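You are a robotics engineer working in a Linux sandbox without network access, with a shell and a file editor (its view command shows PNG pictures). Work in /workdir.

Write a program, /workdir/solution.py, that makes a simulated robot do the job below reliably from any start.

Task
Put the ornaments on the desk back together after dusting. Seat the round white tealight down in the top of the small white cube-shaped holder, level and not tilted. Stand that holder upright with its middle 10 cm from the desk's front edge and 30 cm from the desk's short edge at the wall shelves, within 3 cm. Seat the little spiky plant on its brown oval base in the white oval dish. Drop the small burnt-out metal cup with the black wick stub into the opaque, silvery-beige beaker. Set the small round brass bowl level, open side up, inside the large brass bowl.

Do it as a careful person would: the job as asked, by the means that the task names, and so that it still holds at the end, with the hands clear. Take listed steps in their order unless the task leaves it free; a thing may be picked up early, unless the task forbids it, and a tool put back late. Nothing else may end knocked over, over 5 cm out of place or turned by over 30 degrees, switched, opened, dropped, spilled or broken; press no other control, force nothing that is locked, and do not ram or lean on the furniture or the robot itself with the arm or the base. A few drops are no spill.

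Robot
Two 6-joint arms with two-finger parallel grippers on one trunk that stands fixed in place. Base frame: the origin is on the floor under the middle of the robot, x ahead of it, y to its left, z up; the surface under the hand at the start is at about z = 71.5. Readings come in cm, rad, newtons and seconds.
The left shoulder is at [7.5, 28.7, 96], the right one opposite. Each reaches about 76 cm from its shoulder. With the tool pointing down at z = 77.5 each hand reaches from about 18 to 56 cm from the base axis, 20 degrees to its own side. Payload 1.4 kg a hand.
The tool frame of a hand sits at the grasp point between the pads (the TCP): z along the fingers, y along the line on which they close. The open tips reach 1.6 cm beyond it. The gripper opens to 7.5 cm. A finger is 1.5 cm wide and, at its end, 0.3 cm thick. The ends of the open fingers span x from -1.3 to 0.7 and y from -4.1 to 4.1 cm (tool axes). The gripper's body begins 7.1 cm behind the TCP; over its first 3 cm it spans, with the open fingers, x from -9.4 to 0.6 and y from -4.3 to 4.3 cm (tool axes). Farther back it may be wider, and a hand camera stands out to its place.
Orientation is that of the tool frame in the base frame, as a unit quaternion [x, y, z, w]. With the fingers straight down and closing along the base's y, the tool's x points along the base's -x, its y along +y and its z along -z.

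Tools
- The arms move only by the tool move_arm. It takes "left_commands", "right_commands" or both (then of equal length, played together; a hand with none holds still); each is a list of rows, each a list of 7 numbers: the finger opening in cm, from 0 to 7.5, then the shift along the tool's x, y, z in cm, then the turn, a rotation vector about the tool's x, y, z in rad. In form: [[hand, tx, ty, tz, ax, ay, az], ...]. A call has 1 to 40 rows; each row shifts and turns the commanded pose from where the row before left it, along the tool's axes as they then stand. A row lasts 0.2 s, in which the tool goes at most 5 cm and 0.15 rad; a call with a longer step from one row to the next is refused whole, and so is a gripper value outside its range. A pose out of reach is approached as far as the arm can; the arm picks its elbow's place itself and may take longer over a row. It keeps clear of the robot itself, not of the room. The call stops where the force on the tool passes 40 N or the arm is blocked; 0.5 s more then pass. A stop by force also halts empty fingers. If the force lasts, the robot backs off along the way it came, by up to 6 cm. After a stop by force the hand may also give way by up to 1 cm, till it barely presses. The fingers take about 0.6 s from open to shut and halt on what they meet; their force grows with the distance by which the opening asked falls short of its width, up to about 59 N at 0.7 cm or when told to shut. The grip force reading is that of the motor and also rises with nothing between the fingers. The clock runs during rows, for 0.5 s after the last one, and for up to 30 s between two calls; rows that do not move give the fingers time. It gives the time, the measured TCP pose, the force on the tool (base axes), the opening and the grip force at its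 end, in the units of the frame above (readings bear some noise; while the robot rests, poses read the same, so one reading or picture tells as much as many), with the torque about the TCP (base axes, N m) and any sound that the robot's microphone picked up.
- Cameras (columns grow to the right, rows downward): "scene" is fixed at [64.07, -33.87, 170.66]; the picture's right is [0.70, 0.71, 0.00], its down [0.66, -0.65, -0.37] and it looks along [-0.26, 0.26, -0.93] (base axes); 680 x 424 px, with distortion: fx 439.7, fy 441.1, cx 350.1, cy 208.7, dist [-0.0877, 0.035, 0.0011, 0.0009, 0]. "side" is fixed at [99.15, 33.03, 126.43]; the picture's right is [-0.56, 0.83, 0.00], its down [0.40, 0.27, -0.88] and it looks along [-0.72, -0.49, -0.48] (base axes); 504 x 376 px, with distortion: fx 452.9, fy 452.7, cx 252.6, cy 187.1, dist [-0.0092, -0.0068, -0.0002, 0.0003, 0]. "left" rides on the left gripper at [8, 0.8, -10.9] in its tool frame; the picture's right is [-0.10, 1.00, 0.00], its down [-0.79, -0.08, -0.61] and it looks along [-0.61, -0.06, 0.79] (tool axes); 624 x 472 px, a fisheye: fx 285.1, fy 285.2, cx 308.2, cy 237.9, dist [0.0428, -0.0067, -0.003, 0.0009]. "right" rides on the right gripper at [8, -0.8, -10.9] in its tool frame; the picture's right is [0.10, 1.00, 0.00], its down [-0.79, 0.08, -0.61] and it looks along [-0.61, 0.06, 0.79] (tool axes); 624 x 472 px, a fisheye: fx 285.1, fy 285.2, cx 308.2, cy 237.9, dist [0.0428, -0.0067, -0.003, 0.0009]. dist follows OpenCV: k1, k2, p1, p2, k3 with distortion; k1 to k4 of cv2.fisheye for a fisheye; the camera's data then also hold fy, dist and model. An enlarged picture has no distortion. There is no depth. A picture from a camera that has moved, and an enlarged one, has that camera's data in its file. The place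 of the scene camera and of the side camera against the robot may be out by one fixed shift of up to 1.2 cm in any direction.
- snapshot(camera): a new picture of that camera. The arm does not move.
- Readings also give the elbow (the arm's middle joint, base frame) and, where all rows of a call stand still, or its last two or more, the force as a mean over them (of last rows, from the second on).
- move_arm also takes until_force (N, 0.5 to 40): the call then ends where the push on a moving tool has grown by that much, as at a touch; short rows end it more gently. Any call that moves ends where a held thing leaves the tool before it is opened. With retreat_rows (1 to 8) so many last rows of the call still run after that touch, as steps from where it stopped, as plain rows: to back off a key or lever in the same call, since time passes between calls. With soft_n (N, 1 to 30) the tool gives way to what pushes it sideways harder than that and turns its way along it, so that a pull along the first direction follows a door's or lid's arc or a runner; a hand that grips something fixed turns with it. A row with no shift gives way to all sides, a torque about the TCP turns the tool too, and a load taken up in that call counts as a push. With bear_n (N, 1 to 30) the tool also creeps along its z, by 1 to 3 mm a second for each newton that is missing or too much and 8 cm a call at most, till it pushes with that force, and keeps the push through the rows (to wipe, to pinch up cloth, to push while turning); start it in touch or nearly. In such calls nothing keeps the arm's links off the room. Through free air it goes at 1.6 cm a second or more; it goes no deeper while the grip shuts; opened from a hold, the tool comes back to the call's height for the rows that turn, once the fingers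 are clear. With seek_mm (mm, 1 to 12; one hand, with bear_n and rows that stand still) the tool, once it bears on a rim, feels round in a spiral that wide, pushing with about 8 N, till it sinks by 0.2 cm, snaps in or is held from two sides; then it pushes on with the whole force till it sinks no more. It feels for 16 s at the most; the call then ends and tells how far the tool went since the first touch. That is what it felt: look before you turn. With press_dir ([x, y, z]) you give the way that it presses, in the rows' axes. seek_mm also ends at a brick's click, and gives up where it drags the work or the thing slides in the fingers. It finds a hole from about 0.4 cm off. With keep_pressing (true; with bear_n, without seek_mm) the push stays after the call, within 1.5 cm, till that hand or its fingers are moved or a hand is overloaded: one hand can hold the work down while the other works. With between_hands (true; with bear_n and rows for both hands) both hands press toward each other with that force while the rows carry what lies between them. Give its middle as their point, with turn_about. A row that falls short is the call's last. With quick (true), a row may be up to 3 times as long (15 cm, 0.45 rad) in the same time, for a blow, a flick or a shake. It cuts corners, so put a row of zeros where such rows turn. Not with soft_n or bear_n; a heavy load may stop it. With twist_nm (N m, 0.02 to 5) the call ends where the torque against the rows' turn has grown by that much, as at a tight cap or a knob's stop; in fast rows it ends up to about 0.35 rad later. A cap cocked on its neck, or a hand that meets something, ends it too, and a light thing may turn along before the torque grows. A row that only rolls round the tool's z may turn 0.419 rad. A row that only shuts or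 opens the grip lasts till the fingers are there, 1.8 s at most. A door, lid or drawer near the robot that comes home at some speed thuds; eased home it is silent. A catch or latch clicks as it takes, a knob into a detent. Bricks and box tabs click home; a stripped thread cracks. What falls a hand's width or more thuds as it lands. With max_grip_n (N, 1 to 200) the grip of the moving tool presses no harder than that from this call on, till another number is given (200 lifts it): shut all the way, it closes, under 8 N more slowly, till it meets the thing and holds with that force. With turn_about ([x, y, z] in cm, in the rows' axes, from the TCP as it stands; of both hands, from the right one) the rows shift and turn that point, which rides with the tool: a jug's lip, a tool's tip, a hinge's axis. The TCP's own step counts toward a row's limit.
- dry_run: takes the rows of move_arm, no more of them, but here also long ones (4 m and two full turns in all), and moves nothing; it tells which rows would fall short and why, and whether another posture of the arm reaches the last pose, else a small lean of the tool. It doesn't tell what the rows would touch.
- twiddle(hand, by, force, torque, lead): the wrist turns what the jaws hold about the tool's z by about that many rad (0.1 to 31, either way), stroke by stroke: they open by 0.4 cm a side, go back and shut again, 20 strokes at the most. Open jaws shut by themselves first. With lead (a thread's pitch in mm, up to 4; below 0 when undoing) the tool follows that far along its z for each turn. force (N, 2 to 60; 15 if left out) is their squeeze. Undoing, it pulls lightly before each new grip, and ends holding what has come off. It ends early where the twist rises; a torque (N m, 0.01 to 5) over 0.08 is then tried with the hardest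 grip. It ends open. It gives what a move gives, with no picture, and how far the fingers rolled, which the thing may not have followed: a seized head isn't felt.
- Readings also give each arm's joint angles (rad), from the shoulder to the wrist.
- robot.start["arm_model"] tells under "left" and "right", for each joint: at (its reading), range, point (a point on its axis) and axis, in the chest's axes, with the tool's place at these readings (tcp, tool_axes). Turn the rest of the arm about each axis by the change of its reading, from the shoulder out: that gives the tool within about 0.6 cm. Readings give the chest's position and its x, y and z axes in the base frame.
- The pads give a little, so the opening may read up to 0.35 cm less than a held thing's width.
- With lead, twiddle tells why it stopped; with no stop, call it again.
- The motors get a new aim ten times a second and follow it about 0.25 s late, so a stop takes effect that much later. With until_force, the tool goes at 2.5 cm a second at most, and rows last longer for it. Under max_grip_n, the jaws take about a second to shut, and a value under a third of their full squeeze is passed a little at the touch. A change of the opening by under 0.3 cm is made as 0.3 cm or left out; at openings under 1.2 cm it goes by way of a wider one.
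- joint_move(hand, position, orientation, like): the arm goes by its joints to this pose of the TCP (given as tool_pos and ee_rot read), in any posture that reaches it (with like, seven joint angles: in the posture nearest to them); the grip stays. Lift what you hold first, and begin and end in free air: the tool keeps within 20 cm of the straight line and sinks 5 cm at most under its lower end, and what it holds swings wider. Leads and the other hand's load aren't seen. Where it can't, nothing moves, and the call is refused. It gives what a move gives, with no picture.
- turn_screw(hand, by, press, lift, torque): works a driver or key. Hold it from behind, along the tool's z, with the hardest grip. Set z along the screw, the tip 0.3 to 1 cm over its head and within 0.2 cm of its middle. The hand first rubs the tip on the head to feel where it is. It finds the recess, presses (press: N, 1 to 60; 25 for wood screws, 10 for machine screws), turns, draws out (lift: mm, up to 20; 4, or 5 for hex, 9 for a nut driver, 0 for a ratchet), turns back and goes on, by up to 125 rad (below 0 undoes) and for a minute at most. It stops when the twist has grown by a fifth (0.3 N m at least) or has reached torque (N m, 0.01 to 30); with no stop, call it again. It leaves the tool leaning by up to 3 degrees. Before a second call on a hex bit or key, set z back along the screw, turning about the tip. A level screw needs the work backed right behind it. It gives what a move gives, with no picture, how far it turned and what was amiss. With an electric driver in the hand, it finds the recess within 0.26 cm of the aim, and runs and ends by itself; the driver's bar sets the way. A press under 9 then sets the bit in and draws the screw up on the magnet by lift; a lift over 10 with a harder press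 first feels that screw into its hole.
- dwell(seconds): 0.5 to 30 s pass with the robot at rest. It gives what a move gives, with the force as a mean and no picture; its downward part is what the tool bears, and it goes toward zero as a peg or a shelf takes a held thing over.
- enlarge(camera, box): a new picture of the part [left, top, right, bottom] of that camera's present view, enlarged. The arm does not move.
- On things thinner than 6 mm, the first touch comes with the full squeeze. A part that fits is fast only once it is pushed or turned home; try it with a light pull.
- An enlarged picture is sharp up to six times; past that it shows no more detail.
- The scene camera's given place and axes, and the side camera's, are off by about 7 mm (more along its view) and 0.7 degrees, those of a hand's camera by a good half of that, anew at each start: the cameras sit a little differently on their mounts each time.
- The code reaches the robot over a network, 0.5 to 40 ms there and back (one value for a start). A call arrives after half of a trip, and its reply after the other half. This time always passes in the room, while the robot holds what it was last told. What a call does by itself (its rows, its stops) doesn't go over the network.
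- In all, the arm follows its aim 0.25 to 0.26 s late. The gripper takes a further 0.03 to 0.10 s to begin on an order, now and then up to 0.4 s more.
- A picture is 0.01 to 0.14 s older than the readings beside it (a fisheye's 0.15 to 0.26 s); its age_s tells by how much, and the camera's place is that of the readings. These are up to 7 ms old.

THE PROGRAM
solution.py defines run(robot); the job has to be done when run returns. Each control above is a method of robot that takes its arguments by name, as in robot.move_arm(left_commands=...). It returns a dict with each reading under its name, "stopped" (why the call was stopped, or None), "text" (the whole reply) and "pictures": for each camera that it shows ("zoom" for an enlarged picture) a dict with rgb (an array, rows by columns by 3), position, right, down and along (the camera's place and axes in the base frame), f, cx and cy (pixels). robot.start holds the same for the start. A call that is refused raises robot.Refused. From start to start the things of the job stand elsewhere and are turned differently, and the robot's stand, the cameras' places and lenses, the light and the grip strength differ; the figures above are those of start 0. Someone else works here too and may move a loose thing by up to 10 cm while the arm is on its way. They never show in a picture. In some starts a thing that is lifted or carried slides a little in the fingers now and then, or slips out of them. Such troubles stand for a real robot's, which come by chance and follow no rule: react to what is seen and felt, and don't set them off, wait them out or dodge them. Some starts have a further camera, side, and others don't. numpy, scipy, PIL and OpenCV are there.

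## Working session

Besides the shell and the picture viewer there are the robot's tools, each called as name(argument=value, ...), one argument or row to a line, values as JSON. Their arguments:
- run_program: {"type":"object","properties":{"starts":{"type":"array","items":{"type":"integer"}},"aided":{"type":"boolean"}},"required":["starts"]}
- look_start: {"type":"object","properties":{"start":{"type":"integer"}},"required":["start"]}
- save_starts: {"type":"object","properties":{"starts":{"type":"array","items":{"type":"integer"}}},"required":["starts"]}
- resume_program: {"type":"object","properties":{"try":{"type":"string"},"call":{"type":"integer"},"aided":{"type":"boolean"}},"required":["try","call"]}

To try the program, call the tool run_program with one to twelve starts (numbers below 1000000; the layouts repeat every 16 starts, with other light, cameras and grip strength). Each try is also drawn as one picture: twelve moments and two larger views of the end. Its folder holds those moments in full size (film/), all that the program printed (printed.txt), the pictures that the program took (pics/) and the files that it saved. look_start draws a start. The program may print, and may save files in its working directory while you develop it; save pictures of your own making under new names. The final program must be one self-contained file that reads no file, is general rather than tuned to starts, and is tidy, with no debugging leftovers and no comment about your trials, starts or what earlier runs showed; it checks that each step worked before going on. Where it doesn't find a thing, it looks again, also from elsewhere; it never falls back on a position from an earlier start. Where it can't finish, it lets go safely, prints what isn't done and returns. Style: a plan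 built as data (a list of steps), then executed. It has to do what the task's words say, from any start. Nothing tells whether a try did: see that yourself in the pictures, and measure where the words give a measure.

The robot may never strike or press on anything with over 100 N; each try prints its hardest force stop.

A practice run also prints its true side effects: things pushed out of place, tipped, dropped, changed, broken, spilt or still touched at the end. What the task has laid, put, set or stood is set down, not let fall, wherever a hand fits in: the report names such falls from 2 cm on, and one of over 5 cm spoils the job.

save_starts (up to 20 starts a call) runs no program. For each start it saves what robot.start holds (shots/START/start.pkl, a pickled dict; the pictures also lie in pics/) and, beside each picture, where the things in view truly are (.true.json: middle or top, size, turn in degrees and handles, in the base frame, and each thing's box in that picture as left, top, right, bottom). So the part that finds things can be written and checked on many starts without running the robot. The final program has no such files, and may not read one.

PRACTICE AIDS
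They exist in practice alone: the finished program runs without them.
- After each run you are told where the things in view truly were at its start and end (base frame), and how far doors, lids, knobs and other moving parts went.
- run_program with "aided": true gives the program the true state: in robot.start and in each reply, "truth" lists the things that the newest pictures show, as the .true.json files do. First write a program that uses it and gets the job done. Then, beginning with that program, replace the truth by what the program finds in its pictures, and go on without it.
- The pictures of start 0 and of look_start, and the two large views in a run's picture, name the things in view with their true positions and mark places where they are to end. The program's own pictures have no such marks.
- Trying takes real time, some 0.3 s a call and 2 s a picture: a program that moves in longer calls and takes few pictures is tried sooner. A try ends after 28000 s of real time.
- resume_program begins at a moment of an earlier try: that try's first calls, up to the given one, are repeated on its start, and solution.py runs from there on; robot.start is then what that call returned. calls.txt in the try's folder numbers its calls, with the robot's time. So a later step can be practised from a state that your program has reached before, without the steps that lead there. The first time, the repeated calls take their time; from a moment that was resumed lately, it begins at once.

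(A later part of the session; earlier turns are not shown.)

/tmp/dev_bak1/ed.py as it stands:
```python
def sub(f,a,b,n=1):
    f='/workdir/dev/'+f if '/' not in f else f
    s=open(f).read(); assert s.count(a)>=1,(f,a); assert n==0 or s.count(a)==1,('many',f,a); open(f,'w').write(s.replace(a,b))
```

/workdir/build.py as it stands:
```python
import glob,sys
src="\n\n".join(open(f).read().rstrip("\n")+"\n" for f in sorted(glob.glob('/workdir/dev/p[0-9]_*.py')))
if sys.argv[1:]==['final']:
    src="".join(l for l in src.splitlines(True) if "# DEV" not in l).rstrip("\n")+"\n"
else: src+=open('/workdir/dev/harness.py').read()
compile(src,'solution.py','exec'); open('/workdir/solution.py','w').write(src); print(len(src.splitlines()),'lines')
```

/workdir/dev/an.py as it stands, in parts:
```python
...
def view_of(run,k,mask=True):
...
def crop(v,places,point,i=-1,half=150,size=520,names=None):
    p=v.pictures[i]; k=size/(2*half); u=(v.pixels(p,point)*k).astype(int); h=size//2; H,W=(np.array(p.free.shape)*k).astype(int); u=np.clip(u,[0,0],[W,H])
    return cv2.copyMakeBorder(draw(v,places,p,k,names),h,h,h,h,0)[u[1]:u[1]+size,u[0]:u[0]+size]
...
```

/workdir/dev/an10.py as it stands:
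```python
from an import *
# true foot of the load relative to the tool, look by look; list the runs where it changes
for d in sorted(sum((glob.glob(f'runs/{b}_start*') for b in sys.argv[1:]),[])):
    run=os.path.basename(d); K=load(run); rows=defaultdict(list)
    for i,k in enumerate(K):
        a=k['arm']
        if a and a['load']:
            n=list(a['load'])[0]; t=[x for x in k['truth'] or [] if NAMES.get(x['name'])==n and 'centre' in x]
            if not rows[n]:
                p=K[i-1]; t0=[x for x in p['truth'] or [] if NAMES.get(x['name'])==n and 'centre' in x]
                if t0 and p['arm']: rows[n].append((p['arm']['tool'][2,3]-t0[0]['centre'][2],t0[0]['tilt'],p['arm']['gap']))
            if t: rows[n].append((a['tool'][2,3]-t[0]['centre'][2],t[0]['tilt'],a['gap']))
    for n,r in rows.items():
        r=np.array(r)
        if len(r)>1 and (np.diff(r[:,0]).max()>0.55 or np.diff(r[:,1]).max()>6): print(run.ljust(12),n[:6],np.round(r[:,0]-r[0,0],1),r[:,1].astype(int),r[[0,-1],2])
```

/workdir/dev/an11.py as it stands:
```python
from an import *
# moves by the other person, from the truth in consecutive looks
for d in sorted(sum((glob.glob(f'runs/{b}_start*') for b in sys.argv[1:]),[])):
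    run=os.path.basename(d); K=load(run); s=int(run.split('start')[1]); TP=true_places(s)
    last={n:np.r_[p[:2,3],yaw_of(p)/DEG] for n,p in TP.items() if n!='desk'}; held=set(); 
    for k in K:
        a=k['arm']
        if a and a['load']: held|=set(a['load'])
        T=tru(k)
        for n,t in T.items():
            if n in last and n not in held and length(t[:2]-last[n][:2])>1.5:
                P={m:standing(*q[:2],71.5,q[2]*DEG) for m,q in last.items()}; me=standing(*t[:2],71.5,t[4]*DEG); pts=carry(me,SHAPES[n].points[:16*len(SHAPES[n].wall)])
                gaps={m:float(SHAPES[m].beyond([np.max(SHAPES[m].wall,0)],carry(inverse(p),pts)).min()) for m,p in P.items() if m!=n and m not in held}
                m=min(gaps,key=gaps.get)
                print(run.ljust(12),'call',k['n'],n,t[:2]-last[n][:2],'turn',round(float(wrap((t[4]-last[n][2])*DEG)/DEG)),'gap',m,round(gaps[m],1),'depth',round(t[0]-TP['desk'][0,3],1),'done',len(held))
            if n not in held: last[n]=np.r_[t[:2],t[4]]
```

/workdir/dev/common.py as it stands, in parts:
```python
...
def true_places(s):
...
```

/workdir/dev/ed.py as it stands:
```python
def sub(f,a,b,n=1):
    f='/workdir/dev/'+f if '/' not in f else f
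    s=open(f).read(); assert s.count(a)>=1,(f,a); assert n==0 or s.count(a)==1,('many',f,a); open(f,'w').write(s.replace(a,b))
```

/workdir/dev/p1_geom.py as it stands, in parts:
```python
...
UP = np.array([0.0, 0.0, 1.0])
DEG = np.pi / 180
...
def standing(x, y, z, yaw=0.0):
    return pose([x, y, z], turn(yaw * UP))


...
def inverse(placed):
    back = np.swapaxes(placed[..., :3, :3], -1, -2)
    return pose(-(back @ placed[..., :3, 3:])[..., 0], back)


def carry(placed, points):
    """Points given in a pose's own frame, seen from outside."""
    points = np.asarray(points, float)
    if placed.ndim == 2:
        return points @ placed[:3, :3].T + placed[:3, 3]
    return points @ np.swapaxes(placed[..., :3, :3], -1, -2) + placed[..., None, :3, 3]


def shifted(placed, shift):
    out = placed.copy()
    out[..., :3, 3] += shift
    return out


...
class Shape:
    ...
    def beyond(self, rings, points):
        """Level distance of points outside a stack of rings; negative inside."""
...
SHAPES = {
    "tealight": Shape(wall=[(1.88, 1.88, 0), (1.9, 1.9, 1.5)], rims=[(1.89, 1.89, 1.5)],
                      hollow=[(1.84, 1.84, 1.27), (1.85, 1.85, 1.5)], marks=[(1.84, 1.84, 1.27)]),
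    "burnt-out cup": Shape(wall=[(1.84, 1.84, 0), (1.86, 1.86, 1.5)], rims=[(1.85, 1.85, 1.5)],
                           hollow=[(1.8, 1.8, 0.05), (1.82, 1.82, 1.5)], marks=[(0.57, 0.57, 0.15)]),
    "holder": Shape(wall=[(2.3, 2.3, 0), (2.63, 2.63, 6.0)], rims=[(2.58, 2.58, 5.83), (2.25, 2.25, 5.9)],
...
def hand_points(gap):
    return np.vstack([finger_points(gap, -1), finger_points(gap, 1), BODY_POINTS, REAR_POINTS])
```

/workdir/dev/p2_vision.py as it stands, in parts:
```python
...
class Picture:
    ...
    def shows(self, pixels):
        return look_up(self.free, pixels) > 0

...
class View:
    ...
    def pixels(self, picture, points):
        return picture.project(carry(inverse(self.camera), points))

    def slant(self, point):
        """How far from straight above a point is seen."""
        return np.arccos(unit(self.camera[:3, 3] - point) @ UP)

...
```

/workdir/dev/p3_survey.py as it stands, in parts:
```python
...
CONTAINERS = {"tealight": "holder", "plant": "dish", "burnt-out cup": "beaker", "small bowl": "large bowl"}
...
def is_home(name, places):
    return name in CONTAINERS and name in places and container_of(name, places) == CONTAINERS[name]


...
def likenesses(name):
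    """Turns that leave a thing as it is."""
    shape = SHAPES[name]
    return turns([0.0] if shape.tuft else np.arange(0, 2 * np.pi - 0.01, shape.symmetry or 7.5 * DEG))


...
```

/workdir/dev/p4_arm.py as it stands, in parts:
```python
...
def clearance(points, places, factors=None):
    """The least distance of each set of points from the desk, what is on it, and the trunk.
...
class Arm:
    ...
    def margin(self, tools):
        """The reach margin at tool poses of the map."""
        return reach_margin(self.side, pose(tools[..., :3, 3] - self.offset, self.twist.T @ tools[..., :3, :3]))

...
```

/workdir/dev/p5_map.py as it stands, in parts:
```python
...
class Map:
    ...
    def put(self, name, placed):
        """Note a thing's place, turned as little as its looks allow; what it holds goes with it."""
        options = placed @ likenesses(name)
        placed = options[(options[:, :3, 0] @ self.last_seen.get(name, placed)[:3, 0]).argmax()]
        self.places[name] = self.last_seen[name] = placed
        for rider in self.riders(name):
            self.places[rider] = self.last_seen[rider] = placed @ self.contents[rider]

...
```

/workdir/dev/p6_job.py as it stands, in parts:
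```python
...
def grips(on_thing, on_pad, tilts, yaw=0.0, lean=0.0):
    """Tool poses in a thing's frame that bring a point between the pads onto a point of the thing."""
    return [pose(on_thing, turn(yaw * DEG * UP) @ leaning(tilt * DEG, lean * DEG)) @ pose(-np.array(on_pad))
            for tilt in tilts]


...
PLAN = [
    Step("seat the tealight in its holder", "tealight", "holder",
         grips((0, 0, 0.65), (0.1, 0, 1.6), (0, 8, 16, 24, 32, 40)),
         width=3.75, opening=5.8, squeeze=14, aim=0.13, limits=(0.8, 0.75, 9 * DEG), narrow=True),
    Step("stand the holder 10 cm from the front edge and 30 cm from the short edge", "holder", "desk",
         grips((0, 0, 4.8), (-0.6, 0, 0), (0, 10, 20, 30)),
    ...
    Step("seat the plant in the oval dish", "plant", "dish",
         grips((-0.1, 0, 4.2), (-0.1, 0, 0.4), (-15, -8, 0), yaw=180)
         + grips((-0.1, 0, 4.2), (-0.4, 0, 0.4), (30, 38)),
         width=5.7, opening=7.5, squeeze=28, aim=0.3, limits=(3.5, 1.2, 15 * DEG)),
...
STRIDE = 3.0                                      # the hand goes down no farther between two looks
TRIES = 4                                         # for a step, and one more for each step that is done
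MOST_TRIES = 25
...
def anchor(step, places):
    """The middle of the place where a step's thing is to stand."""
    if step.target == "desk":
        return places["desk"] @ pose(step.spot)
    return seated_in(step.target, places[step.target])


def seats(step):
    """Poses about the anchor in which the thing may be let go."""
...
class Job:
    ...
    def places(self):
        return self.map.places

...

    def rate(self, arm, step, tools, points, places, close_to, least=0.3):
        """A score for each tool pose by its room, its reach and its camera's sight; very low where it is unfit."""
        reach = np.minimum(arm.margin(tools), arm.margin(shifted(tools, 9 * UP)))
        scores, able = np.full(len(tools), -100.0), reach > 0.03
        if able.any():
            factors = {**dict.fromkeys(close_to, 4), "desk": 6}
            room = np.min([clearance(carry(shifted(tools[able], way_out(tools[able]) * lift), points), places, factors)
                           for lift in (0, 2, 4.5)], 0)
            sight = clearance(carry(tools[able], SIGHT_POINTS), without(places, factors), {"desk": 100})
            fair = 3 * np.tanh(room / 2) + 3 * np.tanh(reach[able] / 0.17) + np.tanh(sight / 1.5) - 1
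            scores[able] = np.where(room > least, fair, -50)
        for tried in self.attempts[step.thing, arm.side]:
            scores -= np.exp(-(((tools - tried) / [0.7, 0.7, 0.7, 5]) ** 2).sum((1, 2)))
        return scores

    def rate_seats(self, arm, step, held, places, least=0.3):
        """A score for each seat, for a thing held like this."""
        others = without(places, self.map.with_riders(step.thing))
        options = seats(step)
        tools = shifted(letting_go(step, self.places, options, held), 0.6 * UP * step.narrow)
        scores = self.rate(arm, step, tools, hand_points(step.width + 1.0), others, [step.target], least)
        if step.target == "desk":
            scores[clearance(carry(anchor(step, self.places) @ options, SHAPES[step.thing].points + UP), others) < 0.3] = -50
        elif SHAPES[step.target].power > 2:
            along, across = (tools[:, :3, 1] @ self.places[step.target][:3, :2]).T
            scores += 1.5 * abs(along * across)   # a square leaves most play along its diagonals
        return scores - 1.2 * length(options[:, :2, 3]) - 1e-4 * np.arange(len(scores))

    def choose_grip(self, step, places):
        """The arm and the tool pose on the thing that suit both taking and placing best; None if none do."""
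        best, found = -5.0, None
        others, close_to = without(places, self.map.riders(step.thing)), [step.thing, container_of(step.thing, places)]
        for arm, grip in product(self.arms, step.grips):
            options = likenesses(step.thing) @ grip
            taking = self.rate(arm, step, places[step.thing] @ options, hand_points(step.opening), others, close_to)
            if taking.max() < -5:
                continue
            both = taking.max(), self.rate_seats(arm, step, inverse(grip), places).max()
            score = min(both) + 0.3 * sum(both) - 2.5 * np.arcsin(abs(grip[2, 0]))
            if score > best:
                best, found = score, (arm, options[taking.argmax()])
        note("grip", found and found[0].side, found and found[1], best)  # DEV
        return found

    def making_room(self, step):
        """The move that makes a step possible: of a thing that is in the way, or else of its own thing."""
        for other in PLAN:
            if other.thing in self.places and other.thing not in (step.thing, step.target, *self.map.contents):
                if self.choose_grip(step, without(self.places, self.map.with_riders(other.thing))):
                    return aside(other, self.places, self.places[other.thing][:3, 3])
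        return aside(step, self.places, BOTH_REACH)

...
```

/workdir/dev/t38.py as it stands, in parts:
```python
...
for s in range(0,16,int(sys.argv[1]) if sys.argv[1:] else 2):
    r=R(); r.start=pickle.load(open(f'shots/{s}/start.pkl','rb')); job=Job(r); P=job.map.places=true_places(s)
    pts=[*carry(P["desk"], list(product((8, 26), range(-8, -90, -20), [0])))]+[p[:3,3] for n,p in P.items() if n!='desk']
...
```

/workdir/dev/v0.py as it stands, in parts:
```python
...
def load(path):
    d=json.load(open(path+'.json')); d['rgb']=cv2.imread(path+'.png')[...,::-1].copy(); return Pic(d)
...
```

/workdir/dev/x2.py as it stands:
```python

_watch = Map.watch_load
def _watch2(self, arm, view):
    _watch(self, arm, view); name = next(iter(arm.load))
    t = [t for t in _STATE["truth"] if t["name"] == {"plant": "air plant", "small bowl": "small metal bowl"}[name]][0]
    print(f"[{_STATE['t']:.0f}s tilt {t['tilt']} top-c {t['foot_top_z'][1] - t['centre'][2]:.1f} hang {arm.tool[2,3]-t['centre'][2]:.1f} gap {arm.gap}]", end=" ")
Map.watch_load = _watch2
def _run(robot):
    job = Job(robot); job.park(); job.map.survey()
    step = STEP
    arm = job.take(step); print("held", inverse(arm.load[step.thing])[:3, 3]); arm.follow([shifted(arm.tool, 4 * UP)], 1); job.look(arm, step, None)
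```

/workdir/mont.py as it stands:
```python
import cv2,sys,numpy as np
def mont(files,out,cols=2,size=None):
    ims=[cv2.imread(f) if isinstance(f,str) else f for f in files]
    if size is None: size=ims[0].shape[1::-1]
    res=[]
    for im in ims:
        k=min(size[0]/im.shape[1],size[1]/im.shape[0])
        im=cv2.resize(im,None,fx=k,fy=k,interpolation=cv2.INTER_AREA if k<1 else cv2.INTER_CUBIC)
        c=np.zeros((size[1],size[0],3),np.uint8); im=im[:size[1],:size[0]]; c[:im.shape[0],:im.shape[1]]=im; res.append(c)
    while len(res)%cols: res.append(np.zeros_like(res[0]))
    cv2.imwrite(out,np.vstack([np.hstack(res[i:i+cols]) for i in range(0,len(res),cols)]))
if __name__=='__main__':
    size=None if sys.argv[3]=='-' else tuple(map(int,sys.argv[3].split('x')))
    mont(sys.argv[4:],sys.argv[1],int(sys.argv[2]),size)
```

```bash
cd /workdir && python dev/an11.py 009 010 013 014 017 018 | tail -30; cat > dev/t40.py <<'E'
from common import *
class R: pass
rng=np.random.default_rng(int(sys.argv[1])); N=int(sys.argv[2]); fails=Counter(); t0=time.time()
def gap(n,P):
    ring=SHAPES[n].ring(*np.max(SHAPES[n].wall,0),32); pts=carry(P[n],ring)
    return min(SHAPES[o].beyond([np.max(SHAPES[o].wall,0)],carry(inverse(p),pts)).min() for o,p in P.items() if o not in (n,'desk') and not(is_home(o,P) and CONTAINERS[o]==n) and not is_home(o,P))
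def apply(job,step):
    c=job.choose_grip(step,job.places)
    if not c: return False
    arm,g=c; sc=job.rate_seats(arm,step,inverse(g),job.places); seat=seats(step)[sc.argmax()]
    job.map.put(step.thing,anchor(step,job.places)@seat)
    if step.target!='desk': job.map.contents[step.thing]=inverse(job.places[step.target])@job.places[step.thing]
    return True
starts={s:pickle.load(open(f'shots/{s}/start.pkl','rb')) for s in range(16)}; TP={s:true_places(s) for s in range(16)}
only=[int(x) for x in sys.argv[3:]] or range(5)
for it in range(N):
    s=int(rng.integers(16)); r=R(); r.start=starts[s]; job=Job(r); P=job.map.places=dict(TP[s]); i=rng.choice(only); step=PLAN[i]
    for st in PLAN[:i]:
        job.map.put(st.thing,anchor(st,P))
        if st.target!='desk': job.map.contents[st.thing]=inverse(P[st.target])@P[st.thing]
    n=step.thing if rng.random()<.7 or step.target=='desk' else step.target; was=P[n]
    for _ in range(200):
        a=rng.uniform(0,6.3); d=rng.uniform(5,10); job.map.put(n,shifted(was@standing(0,0,0,rng.uniform(-12,12)*DEG),[d*np.cos(a),d*np.sin(a),0]))
        q=carry(inverse(P['desk']),P[n][:3,3])
        if gap(n,P)>1.3 and SHAPES[n].radius*.8+1<q[0]<30 and q[1]<-5: break
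    else: continue
    if apply(job,step): fails['direct']+=1; continue
    m=job.making_room(step); where=P[n][:2,3].copy(); g=gap(n,P); ok=apply(job,m) and apply(job,step)
    fails['room' if ok else 'FAIL']+=1
    print(s,step.thing,'moved',n,where,round(g,1),'room:',m.thing,ok)
print(fails,time.time()-t0)
E
python dev/t40.py 0 400
```

```text
014_start54  call 69 holder [ 14.8 -48.7] turn 5 gap beaker 7.2 depth 8.5 done 1
014_start54  call 73 holder [ 4.  -5.7] turn 2 gap beaker 0.5 depth 12.5 done 1
014_start54  call 77 holder [-3.1 15.3] turn 0 gap plant 3.7 depth 9.4 done 1
014_start54  call 81 holder [  9.2 -13.6] turn -8 gap beaker -0.8 depth 18.6 done 1
014_start54  call 86 holder [-24.5  52.8] turn 1 gap plant 20.1 depth -5.9 done 1
014_start54  call 91 holder [ 30.2 -33.5] turn -3 gap dish -0.9 depth 24.3 done 1
014_start54  call 96 holder [-30.1  33.4] turn 3 gap plant 20.0 depth -5.8 done 1
014_start54  call 110 holder [ 23.6 -18.2] turn -3 gap dish -5.4 depth 17.8 done 1
014_start54  call 115 holder [-23.2  18.2] turn 3 gap plant 19.9 depth -5.4 done 1
014_start54  call 120 holder [ 11.6 -13.9] turn -3 gap plant 6.1 depth 6.2 done 1
014_start54  call 124 holder [19.7  0.4] turn 34 gap dish 0.8 depth 25.9 done 1
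014_start54  call 129 holder [-31.8  13.4] turn -30 gap plant 20.1 depth -5.9 done 1
014_start54  call 166 holder [ 30.6 -33.3] turn -5 gap dish -0.7 depth 24.7 done 1
014_start54  call 171 holder [-30.5  33.3] turn 4 gap plant 20.1 depth -5.8 done 1
014_start54  call 185 holder [ 23.8 -18.5] turn -4 gap dish -5.4 depth 18.0 done 1
014_start54  call 190 holder [-23.6  18.6] turn 4 gap plant 20.2 depth -5.6 done 1
014_start54  call 195 holder [ 11.9 -13.7] turn -3 gap plant 6.5 depth 6.3 done 1
014_start54  call 199 holder [19.5 -0.2] turn 34 gap dish 0.7 depth 25.8 done 1
014_start54  call 204 holder [-31.6  13.8] turn -31 gap plant 20.2 depth -5.8 done 1
014_start54  call 230 holder [21.3 31.7] turn -114 gap dish 41.7 depth 15.5 done 1
017_start54  call 26 tealight [8.4 0.5] turn -1 gap beaker 8.3 depth 27.0 done 0
017_start64  call 32 burnt-out cup [ 0.6 14.2] turn 64 gap holder -2.4 depth 5.5 done 1
017_start64  call 40 burnt-out cup [-1.5  0.5] turn 1 gap holder -1.3 depth 4.0 done 1
017_start64  call 149 burnt-out cup [5.2 3.4] turn 152 gap dish 6.1 depth 9.7 done 2
017_start66  call 18 holder [1.9 8.8] turn 0 gap dish 2.8 depth 12.5 done 0
017_start71  call 117 plant [ 0.6 -5.5] turn 5 gap dish 5.8 depth 7.1 done 2
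018_start77  call 113 plant [ 2.  -4.7] turn 5 gap dish 1.8 depth 10.0 done 2
018_start78  call 64 beaker [ 2.5 -6.4] turn 4 gap large bowl 1.6 depth 18.2 done 1
018_start81  call 32 beaker [-4.9  1.1] turn 2 gap burnt-out cup 2.2 depth 16.8 done 0
018_start86  call 182 burnt-out cup [-5.2  8.2] turn -6 gap beaker 9.3 depth 5.1 done 3
1 tealight moved tealight [63.54  2.58] 10.6 room: tealight False
13 plant moved dish [61.45 20.38] 6.4 room: plant False
7 tealight moved tealight [58.82  1.9 ] 5.9 room: tealight False
15 plant moved dish [61.86 17.03] 9.4 room: plant False
4 tealight moved tealight [57.09  3.47] 1.9 room: tealight False
1 tealight moved tealight [63.34  2.82] 10.6 room: tealight False
1 plant moved plant [44.5  26.85] 1.8 room: plant False
6 plant moved plant [34.39 31.57] 1.6 room: plant False
2 tealight moved tealight [ 50.49 -11.39] 2.1 room: tealight False
11 plant moved dish [61.68 19.52] 9.7 room: plant False
1 tealight moved tealight [63.21  2.06] 10.0 room: tealight False
7 plant moved plant [43.59 31.72] 1.6 room: plant False
0 plant moved plant [35.8  12.13] 1.6 room: holder True
5 plant moved plant [34.37 24.94] 1.6 room: plant False
1 plant moved plant [44.63 27.05] 1.8 room: plant False
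0 tealight moved tealight [57.74  7.73] 1.8 room: tealight False
1 plant moved dish [59.86 20.  ] 8.1 room: plant False
11 plant moved dish [61.04 18.5 ] 9.0 room: plant True
1 plant moved dish [59.75 18.39] 7.4 room: plant False
14 tealight moved holder [31.47  4.99] 6.0 room: tealight False
1 plant moved dish [63.82 23.59] 12.5 room: plant False
Counter({'direct': 379, 'FAIL': 19, 'room': 2}) 74.42386817932129
```

```bash
cd /workdir && python dev/an11.py 009 010 013 014 017 018 | grep -v 014_start54 | head -30; python dev/an10.py 009 010 013 014 017 018 | tail -20; cat dev/t35.py
```

```text
009_start1   call 38 tealight [2.9 9. ] turn -3 gap dish 7.9 depth 28.2 done 0
009_start14  call 121 plant [5.7 2.1] turn 1 gap dish 1.7 depth 14.0 done 2
010_start22  call 131 beaker [ 5.  -1.3] turn 3 gap large bowl 1.6 depth 24.0 done 3
010_start23  call 14 beaker [-6.8  7.2] turn -1 gap holder 4.4 depth 12.2 done 0
010_start25  call 140 burnt-out cup [ 8.9 -4.5] turn 0 gap small bowl 1.3 depth 10.9 done 3
010_start28  call 18 tealight [ 2.9 -5.3] turn 3 gap holder 4.2 depth 10.3 done 0
010_start33  call 116 plant [ 0.9 -7.4] turn 12 gap dish 4.0 depth 5.9 done 2
010_start35  call 12 tealight [3. 9.] turn -4 gap plant 2.5 depth 6.1 done 0
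010_start37  call 112 plant [-53.2   5.4] turn -55 gap dish 55.3 depth -45.2 done 2
013_start23  call 93 plant [ 1.1 -8.5] turn 4 gap dish 4.3 depth 7.6 done 2
013_start37  call 112 plant [ 1.4 -9. ] turn 1 gap dish 3.4 depth 9.4 done 2
013_start40  call 23 tealight [-6.1 -5.1] turn 1 gap holder 5.1 depth 16.1 done 0
013_start45  call 268 large bowl [-23.7   6.2] turn 8 gap beaker 10.5 depth 5.3 done 5
013_start45  call 292 large bowl [2.8 1.5] turn 7 gap beaker 7.4 depth 8.1 done 5
014_start52  call 210 small bowl [ 1.8 -6.2] turn 0 gap large bowl 3.2 depth 8.4 done 4
017_start54  call 26 tealight [8.4 0.5] turn -1 gap beaker 8.3 depth 27.0 done 0
017_start64  call 32 burnt-out cup [ 0.6 14.2] turn 64 gap holder -2.4 depth 5.5 done 1
017_start64  call 40 burnt-out cup [-1.5  0.5] turn 1 gap holder -1.3 depth 4.0 done 1
017_start64  call 149 burnt-out cup [5.2 3.4] turn 152 gap dish 6.1 depth 9.7 done 2
017_start66  call 18 holder [1.9 8.8] turn 0 gap dish 2.8 depth 12.5 done 0
017_start71  call 117 plant [ 0.6 -5.5] turn 5 gap dish 5.8 depth 7.1 done 2
018_start77  call 113 plant [ 2.  -4.7] turn 5 gap dish 1.8 depth 10.0 done 2
018_start78  call 64 beaker [ 2.5 -6.4] turn 4 gap large bowl 1.6 depth 18.2 done 1
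018_start81  call 32 beaker [-4.9  1.1] turn 2 gap burnt-out cup 2.2 depth 16.8 done 0
018_start86  call 182 burnt-out cup [-5.2  8.2] turn -6 gap beaker 9.3 depth 5.1 done 3
009_start15  holder [ 0.   0.2  0.   0.  -0.1 -0.2 -0.1] [0 3 2 1 8 8 6] [5.02 5.02]
009_start15  small  [ 0.   0.8  0.5  0.3  0.3  0.2  0.1 -0.3 -0.2] [2 6 2 3 2 2 2 1 1] [0.42 0.4 ]
009_start16  small  [ 0.   0.7  0.3  0.2 -0.2 -0.1] [2 6 2 1 1 1] [0.27 0.24]
009_start18  small  [ 0.   0.7  0.2 -0.2 -0.2] [2 4 2 0 1] [0.25 0.25]
010_start20  holder [0.  0.1 3.1 2.3 1.9 1.6 2.  1.9] [ 0  2  6  0  5 11  1  1] [5.08 5.14]
010_start40  tealig [ 0.   0.3  0.4  0.4  0.4  0.4 -0.   0.6  0.5] [ 0  1  1  1  1  3 10  0  2] [3.71 3.71]
013_start40  tealig [0.  0.8 0.5 0.3 0.3 0.3 0.2] [0 1 1 3 3 2 2] [3.68 3.68]
013_start40  small  [ 0.   0.6  0.7  0.1 -0.2 -0.  -0.1] [1 5 3 0 2 2 2] [0.38 0.37]
013_start45  small  [0.  0.6 1.1 1.4 1.1 1.1 2.1 2.  2.2 1.9 1.8 0.8 1.6] [ 1  6  3  4  3  3  3  2  1  0  1  5 20] [0.23 0.55]
017_start64  tealig [ 0.   2.2  9.9  6.8  5.5  0.  -0.1 -0.2 -0.2 -0.1] [0 0 0 0 0 0 1 1 1 1] [3.64 3.71]
017_start64  holder [0.  1.3 1.4 1.4 1.4 1.4] [0 0 3 1 1 0] [5.03 5.15]
017_start64  small  [ 0.   0.6  0.1 -0.3 -0.1 -0.1 -0.3] [2 6 2 0 1 1 1] [0.27 0.26]
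017_start71  small  [ 0.   0.6 -0.1 -0.4 -0.2  0.1  0.1 -0.1] [1 4 1 3 1 1 1 1] [0.44 0.44]
017_start74  plant [0.  0.1 0.9 0.9 0.2 0.1 0.1] [0 1 2 0 1 1 1] [5.54 5.54]
017_start74  small  [ 0.   0.6 -0.3 -0.3 -0.1 -0.2 -0.4] [2 6 2 0 1 1 1] [0.26 0.26]
018_start80  small  [ 0.   0.8  0.   0.4  0.   0.1 -0.2 -0.2] [2 6 2 1 2 1 3 4] [0.25 0.25]
018_start81  small  [0.  0.6 0.7 0.6 0.6 0.7 0.8 0.7] [1 6 2 1 1 1 1 1] [0.27 0.22]
018_start82  plant [0.  0.  2.5 2.4 2.4 2.3 2.3] [ 0  1 55 54 53 46 46] [5.58 5.56]
018_start82  small  [ 0.   0.4 -0.2 -0.2 -0.4 -0.4 -0.2  0.5 -0.  -0.1 -0.1  0.2 -0.1 -0.1  0.4  0.2 -0.1 -0.2 -0.1 -0.2 -0.1 -0.  -0.1] [1 5 2 2 4 4 4 4 2 1 2 3 1 1 5 2 1 1 1 1 1 0 1] [0.28 0.4 ]
018_start84  plant [0.  1.  1.  1.  0.9 0.9 0.9 0.9] [ 0 46 47 46 46 45 45 45] [5.54 5.61]
from an import *
def cases(runs):
    for run in runs:
        K=load(run); first=None
        for i,k in enumerate(K):
            a=k['arm']
            if a and 'plant' in a['load']:
                if first is None: first=inverse(K[i-1]['arm']['tool'])@K[i-1]['places']['plant']
                t=[x for x in k['truth'] if x['name']=='air plant']
                if t: yield run,k,first,t[0]['tilt']*(1 if t[0]['foot_top_z'][1]-t[0]['centre'][2]<6.2 else -1)
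if __name__=='__main__':
  ims=[]
  for run,k,held,tilt in list(cases(sys.argv[1:]))[::2]:
    v=view_of(run,k); a=k['arm']; tool=a['tool']; into=inverse(pinch(tool)); P={n:into@p for n,p in k['places'].items()}; P['plant']=into@tool@held
    w=View(v.pictures[:1],into@v.camera); sign=np.sign(P['plant'][1,1]); out=[]; best=(0,)
    for sw in range(-75,76,15):
        S={**P,'plant':nudged(P['plant'],np.r_[0,0,0,0,sign*sw*DEG,0],np.array([0,0,.5]))}
        p,b,s=w.refined('plant',S,np.array([.4,.04,.4,2*DEG,5*DEG,1.5*DEG]),0.4,np.zeros(3)); out.append(b)
        if b>best[0]: best=(b,p,sw)
    print(run,k['n'],tilt,np.array(out),'est',round(-np.arcsin(best[1][2,0])/DEG),flush=True)
    ims.append(draw(w,{'plant':best[1]})[40:400,150:470])
  mont(ims,'pics/a.png',6)
```

```bash
cd /workdir && python - <<'E'
import sys; sys.path.insert(0,'/workdir/dev')
from ed import sub
sub('p6_job.py','''         grips((-0.1, 0, 4.2), (-0.1, 0, 0.4), (-15, -8, 0), yaw=180)
         + grips((-0.1, 0, 4.2), (-0.4, 0, 0.4), (30, 38)),''','''         [grip for aside in (0, -0.4, 0.4)
          for grip in grips((-0.1, 0, 4.2), (-0.1, aside, 0.4), (-15, -8, 0), yaw=180)
          + grips((-0.1, 0, 4.2), (-0.4, aside, 0.4), (30, 38))],''')
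sub('p6_job.py','''places, close_to, least=0.3):''','''places, close_to, least):''')
sub('p6_job.py','''            taking = self.rate(arm, step, places[step.thing] @ options, hand_points(step.opening), others, close_to)''',
'''            tools = places[step.thing] @ options
            taking = self.rate(arm, step, tools, hand_points(step.opening), others, close_to, least=-0.3)''')
E
sed -i 's/<q\[0\]<30 and/<q[0]<28.5 and P[n][0,3]<58 and/' dev/t40.py; python dev/t40.py 0 500
```

```text
2 tealight moved holder [42.73 -9.91] 2.6 room: tealight False
4 tealight moved tealight [57.09  3.47] 1.9 room: tealight False
4 tealight moved tealight [55.85  4.43] 1.5 room: tealight False
1 plant moved dish [57.6  14.15] 4.5 room: plant False
Counter({'direct': 494, 'FAIL': 4}) 89.56701159477234
```

```bash
cd /workdir && python - <<'E'
import sys; sys.path.insert(0,'/workdir/dev')
from ed import sub
sub('p6_job.py','''places, close_to, least):''','''places, close_to, least=LEAST_ROOM):''')
sub('p6_job.py','''            tools = places[step.thing] @ options
            taking = self.rate(arm, step, tools, hand_points(step.opening), others, close_to, least=-0.3)''',
'''            taking = self.rate(arm, step, places[step.thing] @ options, hand_points(step.opening), others, close_to)''')
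sub('p6_job.py','''held, places, least=0.3):''','''held, places, least=LEAST_ROOM):''')
sub('p6_job.py','''TRIES = 4 ''','''LEAST_ROOM = -0.3                                 # the hand's model is a little larger than the hand
TRIES = 4 ''')
E
cat > dev/t41.py <<'E'
from common import *
class R: pass
for s,n,xy in [(2,'holder',(42.73,-9.91)),(4,'tealight',(57.09,3.47)),(4,'tealight',(55.85,4.43))]:
    r=R(); r.start=pickle.load(open(f'shots/{s}/start.pkl','rb')); job=Job(r); P=job.map.places=true_places(s); P[n][:2,3]=xy; step=PLAN[0]
    print({k:p[:2,3].round() for k,p in P.items()})
    for arm,grip in product(job.arms,step.grips):
        o=likenesses('tealight')@grip; T=P['tealight']@o; tk=job.rate(arm,step,T,hand_points(step.opening),P,['tealight']); sc=job.rate_seats(arm,step,inverse(grip),P)
        reach=np.minimum(arm.margin(T),arm.margin(shifted(T,9*UP))); room=clearance(carry(T,hand_points(step.opening)),P,{'tealight':4,'desk':6})
        print(arm.side,round(np.arcsin(abs(grip[2,0]))/DEG),round(tk.max(),1),round(sc.max(),1),'reach',reach.max().round(2),'room',room[reach>0.03].max().round(1) if (reach>0.03).any() else None)
E
python dev/t41.py
```

```text
{'tealight': array([ 42., -10.]), 'holder': array([ 43., -10.]), 'plant': array([33., 31.]), 'burnt-out cup': array([ 36., -12.]), 'beaker': array([54., -4.]), 'small bowl': array([ 36., -33.]), 'dish': array([51., 13.]), 'large bowl': array([ 58., -24.]), 'desk': array([29., 40.])}
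left 0 -100.0 -99.3 reach -0.04 room None
left 8 -100.0 -99.3 reach -0.15 room None
left 16 -100.0 -99.3 reach 0.0 room None
left 24 -50.0 5.3 reach 0.24 room -0.3
left 32 -50.0 6.3 reach 0.49 room -0.3
left 40 -50.0 6.4 reach 0.72 room -0.3
right 0 -50.0 6.3 reach 0.61 room -0.3
right 8 -50.0 6.4 reach 0.65 room -0.2
right 16 -50.0 6.4 reach 0.86 room -0.2
right 24 -50.0 6.4 reach 0.99 room -0.3
right 32 -50.0 6.4 reach 0.98 room -0.3
right 40 -50.0 6.4 reach 0.95 room -0.3
{'tealight': array([57.,  3.]), 'holder': array([40.,  4.]), 'plant': array([35., 28.]), 'burnt-out cup': array([38., -3.]), 'beaker': array([50., -1.]), 'small bowl': array([ 36., -19.]), 'dish': array([50., 29.]), 'large bowl': array([ 58., -18.]), 'desk': array([29., 45.])}
left 0 -100.0 6.3 reach -0.22 room None
left 8 -100.0 6.3 reach -0.37 room None
left 16 -100.0 6.4 reach -0.22 room None
left 24 -100.0 6.4 reach 0.02 room None
left 32 -50.0 6.4 reach 0.26 room -0.9
left 40 -50.0 6.4 reach 0.5 room -0.9
right 0 -100.0 5.4 reach -0.42 room None
right 8 -100.0 4.6 reach -0.59 room None
right 16 -100.0 6.1 reach -0.45 room None
right 24 -100.0 6.4 reach -0.21 room None
right 32 -50.0 6.4 reach 0.03 room -0.9
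right 40 -50.0 6.4 reach 0.27 room -1.8
{'tealight': array([56.,  4.]), 'holder': array([40.,  4.]), 'plant': array([35., 28.]), 'burnt-out cup': array([38., -3.]), 'beaker': array([50., -1.]), 'small bowl': array([ 36., -19.]), 'dish': array([50., 29.]), 'large bowl': array([ 58., -18.]), 'desk': array([29., 45.])}
left 0 -100.0 6.3 reach -0.15 room None
left 8 -100.0 6.3 reach -0.27 room None
left 16 -100.0 6.4 reach -0.12 room None
left 24 -50.0 6.4 reach 0.12 room -0.9
left 32 -50.0 6.4 reach 0.36 room -1.2
left 40 -50.0 6.4 reach 0.6 room -0.6
right 0 -100.0 5.4 reach -0.38 room None
right 8 -100.0 4.6 reach -0.56 room None
right 16 -100.0 6.1 reach -0.41 room None
right 24 -100.0 6.4 reach -0.17 room None
right 32 -50.0 6.4 reach 0.07 room -1.2
right 40 -50.0 6.4 reach 0.3 room -2.0
```

```bash
cd /workdir && cat > dev/t42.py <<'E'
from an import *
ims=[]
for run in ('018_start82','018_start84'):
    K=load(run); n=0
    for k in K:
        t=[x for x in k['truth'] or [] if x['name']=='air plant']
        if k['tag'] in('down','survey') and t and t[0]['tilt']>30 and n<6:
            v=view_of(run,k); d=k['places']['dish'][:3,3]
            if k['tag']=='down' and v.slant(d)>30*DEG: continue
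            if n==0: print(t[0], [x for x in k['truth'] if x['name']=='oval dish'])
            n+=1; print(run,k['n'],k['tag'],round(v.slant(d)/DEG))
            i=[j for j,p in enumerate(v.pictures) if p.shows(v.pixels(p,carry(k['places']['dish'],[[5,0,4],[-5,0,4]]))).all()][-1] if k['tag']=='survey' else 0
            ims.append(crop(v,k['places'],d+4*UP,i,half=170 if k['tag']=='down' else 140,size=330,names=['dish']))
mont(ims,'pics/a.png',4)
E
python dev/t42.py
```

```text
{'name': 'air plant', 'centre': [52.6, 15.2, 77.3], 'size': [10.8, 5.8, 11.5], 'yaw': -113.0, 'tilt': 57, 'foot_top_z': [69.4, 85.1]} []
018_start82 154 survey 11
018_start82 161 survey 11
018_start82 168 survey 11
018_start82 175 survey 11
018_start82 182 survey 11
018_start82 189 survey 11
{'name': 'air plant', 'centre': [47.9, 30.6, 77.7], 'size': [10.8, 5.8, 11.5], 'yaw': 46.0, 'tilt': 50, 'foot_top_z': [69.6, 85.9]} []
018_start84 174 survey 31
018_start84 178 down 6
018_start84 182 down 13
018_start84 186 down 15
018_start84 204 survey 31
018_start84 208 down 12
```

View /workdir/pics/a.png

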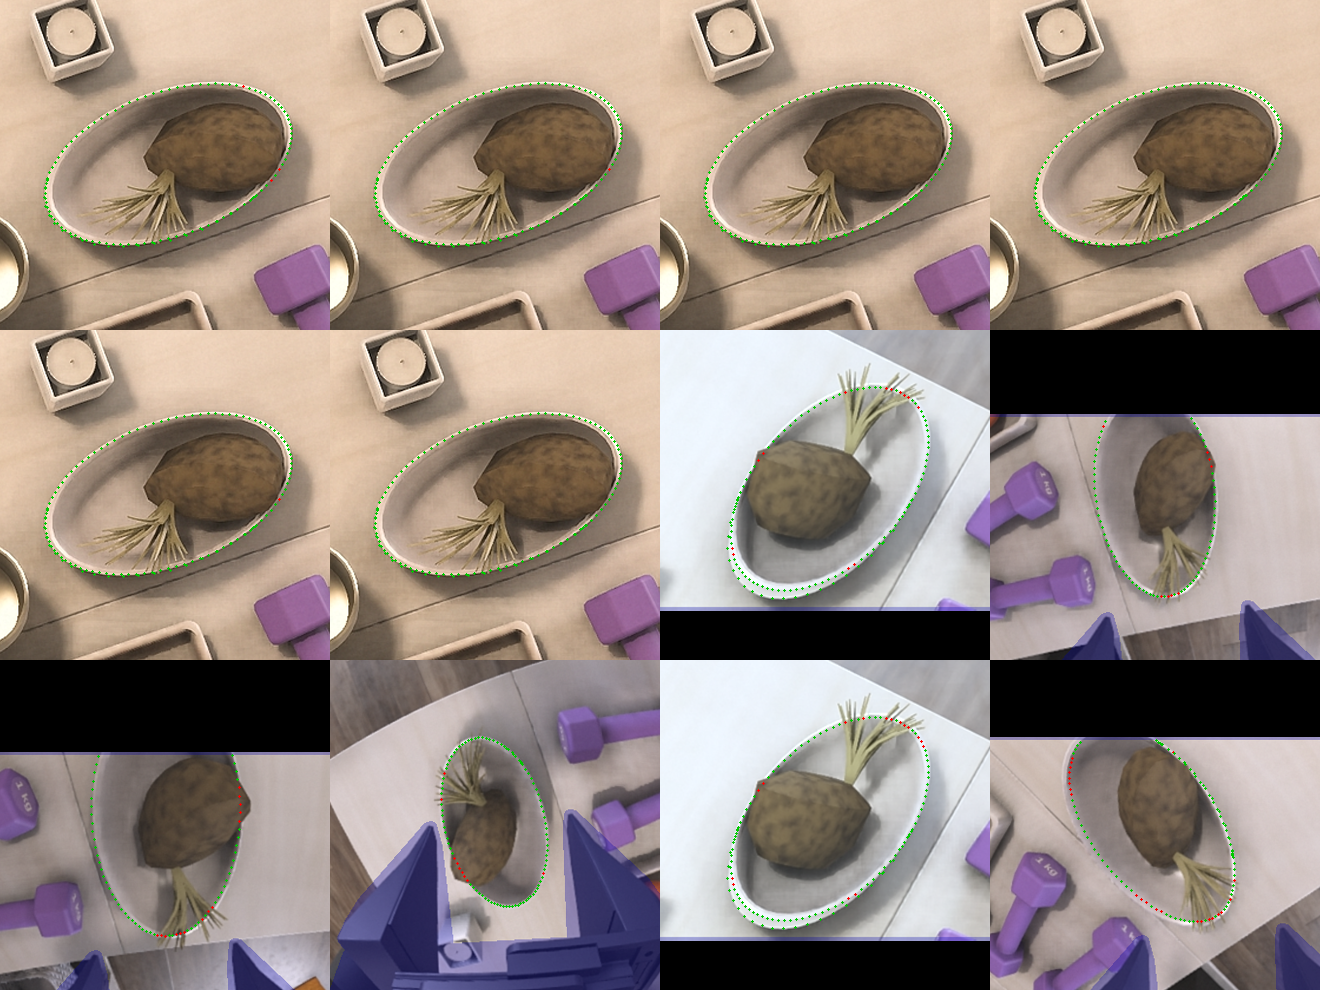

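```bash
cd /workdir && cat > dev/t43.py <<'E'
from an import *
ims=[]
for run in ('018_start82','018_start84','018_start83'):
    K=load(run); I=[i for i,k in enumerate(K) if k['arm'] and 'plant' in k['arm']['load']]
    for i in [I[0]-1,I[0],I[1],I[-1]]:
        k=K[i]; v=view_of(run,k); t=[x for x in k['truth'] if x['name']=='air plant']
        print(run,k['n'],t and t[0]['tilt'],k['arm']['tool'][:3,2]); im=v.pictures[0].rgb[...,::-1]; ims.append(cv2.resize(im[:,90:530],None,fx=.75,fy=.75,interpolation=cv2.INTER_AREA))
mont(ims,'pics/a.png',4)
E
python dev/t43.py
```

```text
018_start82 125 0 [-0.03  0.14 -0.99]
018_start82 127 1 [-0.05  0.15 -0.99]
018_start82 130 55 [ 0.04 -0.11 -0.99]
018_start82 142 46 [ 0.13 -0.14 -0.98]
018_start84 142 0 [ 0.48 -0.14 -0.86]
018_start84 144 46 [ 0.47 -0.14 -0.87]
018_start84 147 47 [ 0.1   0.49 -0.86]
018_start84 158 45 [ 0.15  0.53 -0.83]
018_start83 141 0 [-0.13  0.06 -0.99]
018_start83 143 1 [-0.14  0.07 -0.99]
018_start83 146 2 [ 0.   -0.11 -0.99]
018_start83 154 1 [ 0.01 -0.13 -0.99]
```

View /workdir/pics/a.png

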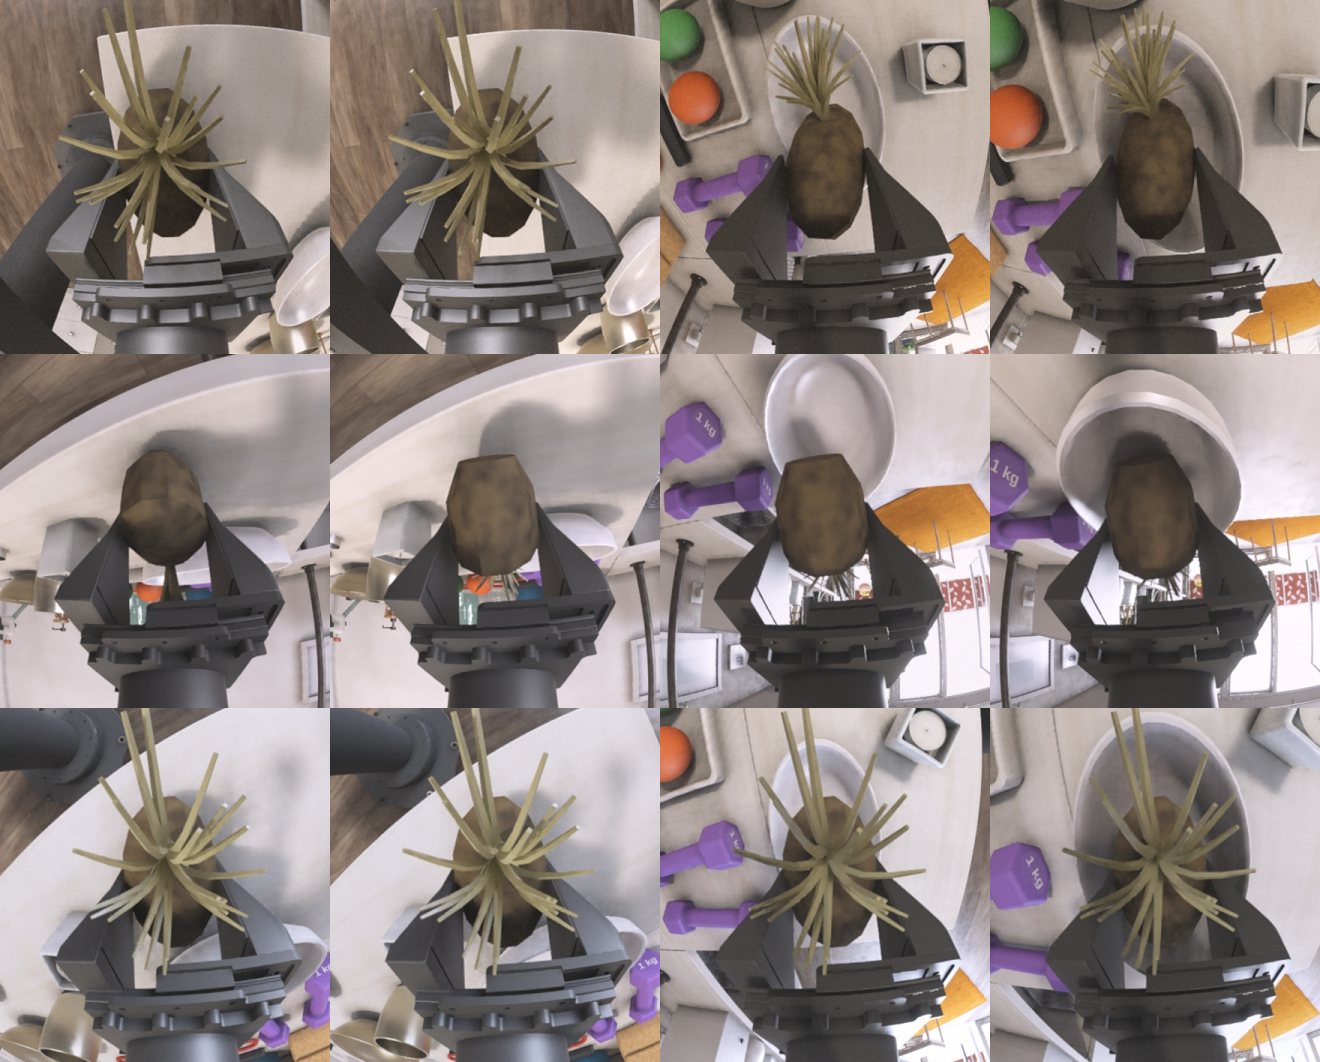

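```bash
cd /workdir && cat dev/resume.py dev/mk.sh; sed -n '/^m\?  *m12[0-9]/p' runs/018_start82/log.txt | cut -c1-150 | head; sed -n '126,134p' runs/018_start82/calls.txt | cut -c1-120; sed -n '141,148p' runs/018_start84/calls.txt | cut -c1-120; head -3 runs/018_start84/calls.txt | cut -c1-200
```

```text
_inner = _run
def _run(robot):
    start = dict(robot.dwell(seconds=0.5)); start["pictures"] = {}
    for c in ("scene", "left", "right"): start["pictures"].update(robot.snapshot(camera=c)["pictures"])
    robot.start = start
    _inner(robot)
mk () 
{ 
    python build.py > /dev/null;
    cat dev/x2.py dev/resume.py >> solution.py;
    echo "STEP = $1" >> solution.py
}
   m121 l n=7 g=7.5 d=[-0.48 -0.09  2.97] pos=[33.42, 30.8, 77.59] F=[1.1, -0.7, 2.0] gap=7.5 gf=0.1   
   m122 l n=5 g=7.5 d=[-0.28 -0.1   1.05] pos=[33.31, 30.78, 76.48] F=[-0.1, 1.2, 2.7] gap=7.5 gf=0.1   
   m124 l n=1 g=0.0 d=[0. 0. 0.] pos=[33.29, 30.81, 76.47] F=[-0.7, 0.0, 2.3] gap=5.58 gf=25.1   
   m126 l n=9 g=0.0 d=[ 0.43 -0.08 -2.97] pos=[32.69, 30.81, 78.71] F=[0.1, 0.9, -2.9] gap=5.58 gf=24.9   
   m128 l n=6 g=0.0 d=[ 0.69 -0.2  -4.44] pos=[32.49, 30.61, 83.15] F=[0.2, 0.6, -1.4] gap=5.58 gf=29.0   
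   m129 l n=36 g=0.0 d=[-12.84 -10.14  -3.47] pos=[51.5, 13.59, 85.61] F=[-3.9, 1.4, -1.4] gap=5.56 gf=27.5   
126 213.7 s move_arm
127 213.7 s snapshot
128 216.3 s move_arm
129 224.1 s move_arm
130 224.1 s snapshot
131 227.5 s move_arm
132 227.5 s snapshot
133 230.7 s move_arm
134 230.7 s snapshot
141 224.6 s move_arm
142 224.6 s snapshot
143 228.4 s move_arm
144 228.4 s snapshot
145 231.2 s move_arm
146 236.6 s move_arm
147 236.6 s snapshot
148 239.8 s move_arm
1 4.2 s move_arm
2 9.0 s move_arm
3 9.1 s snapshot
```

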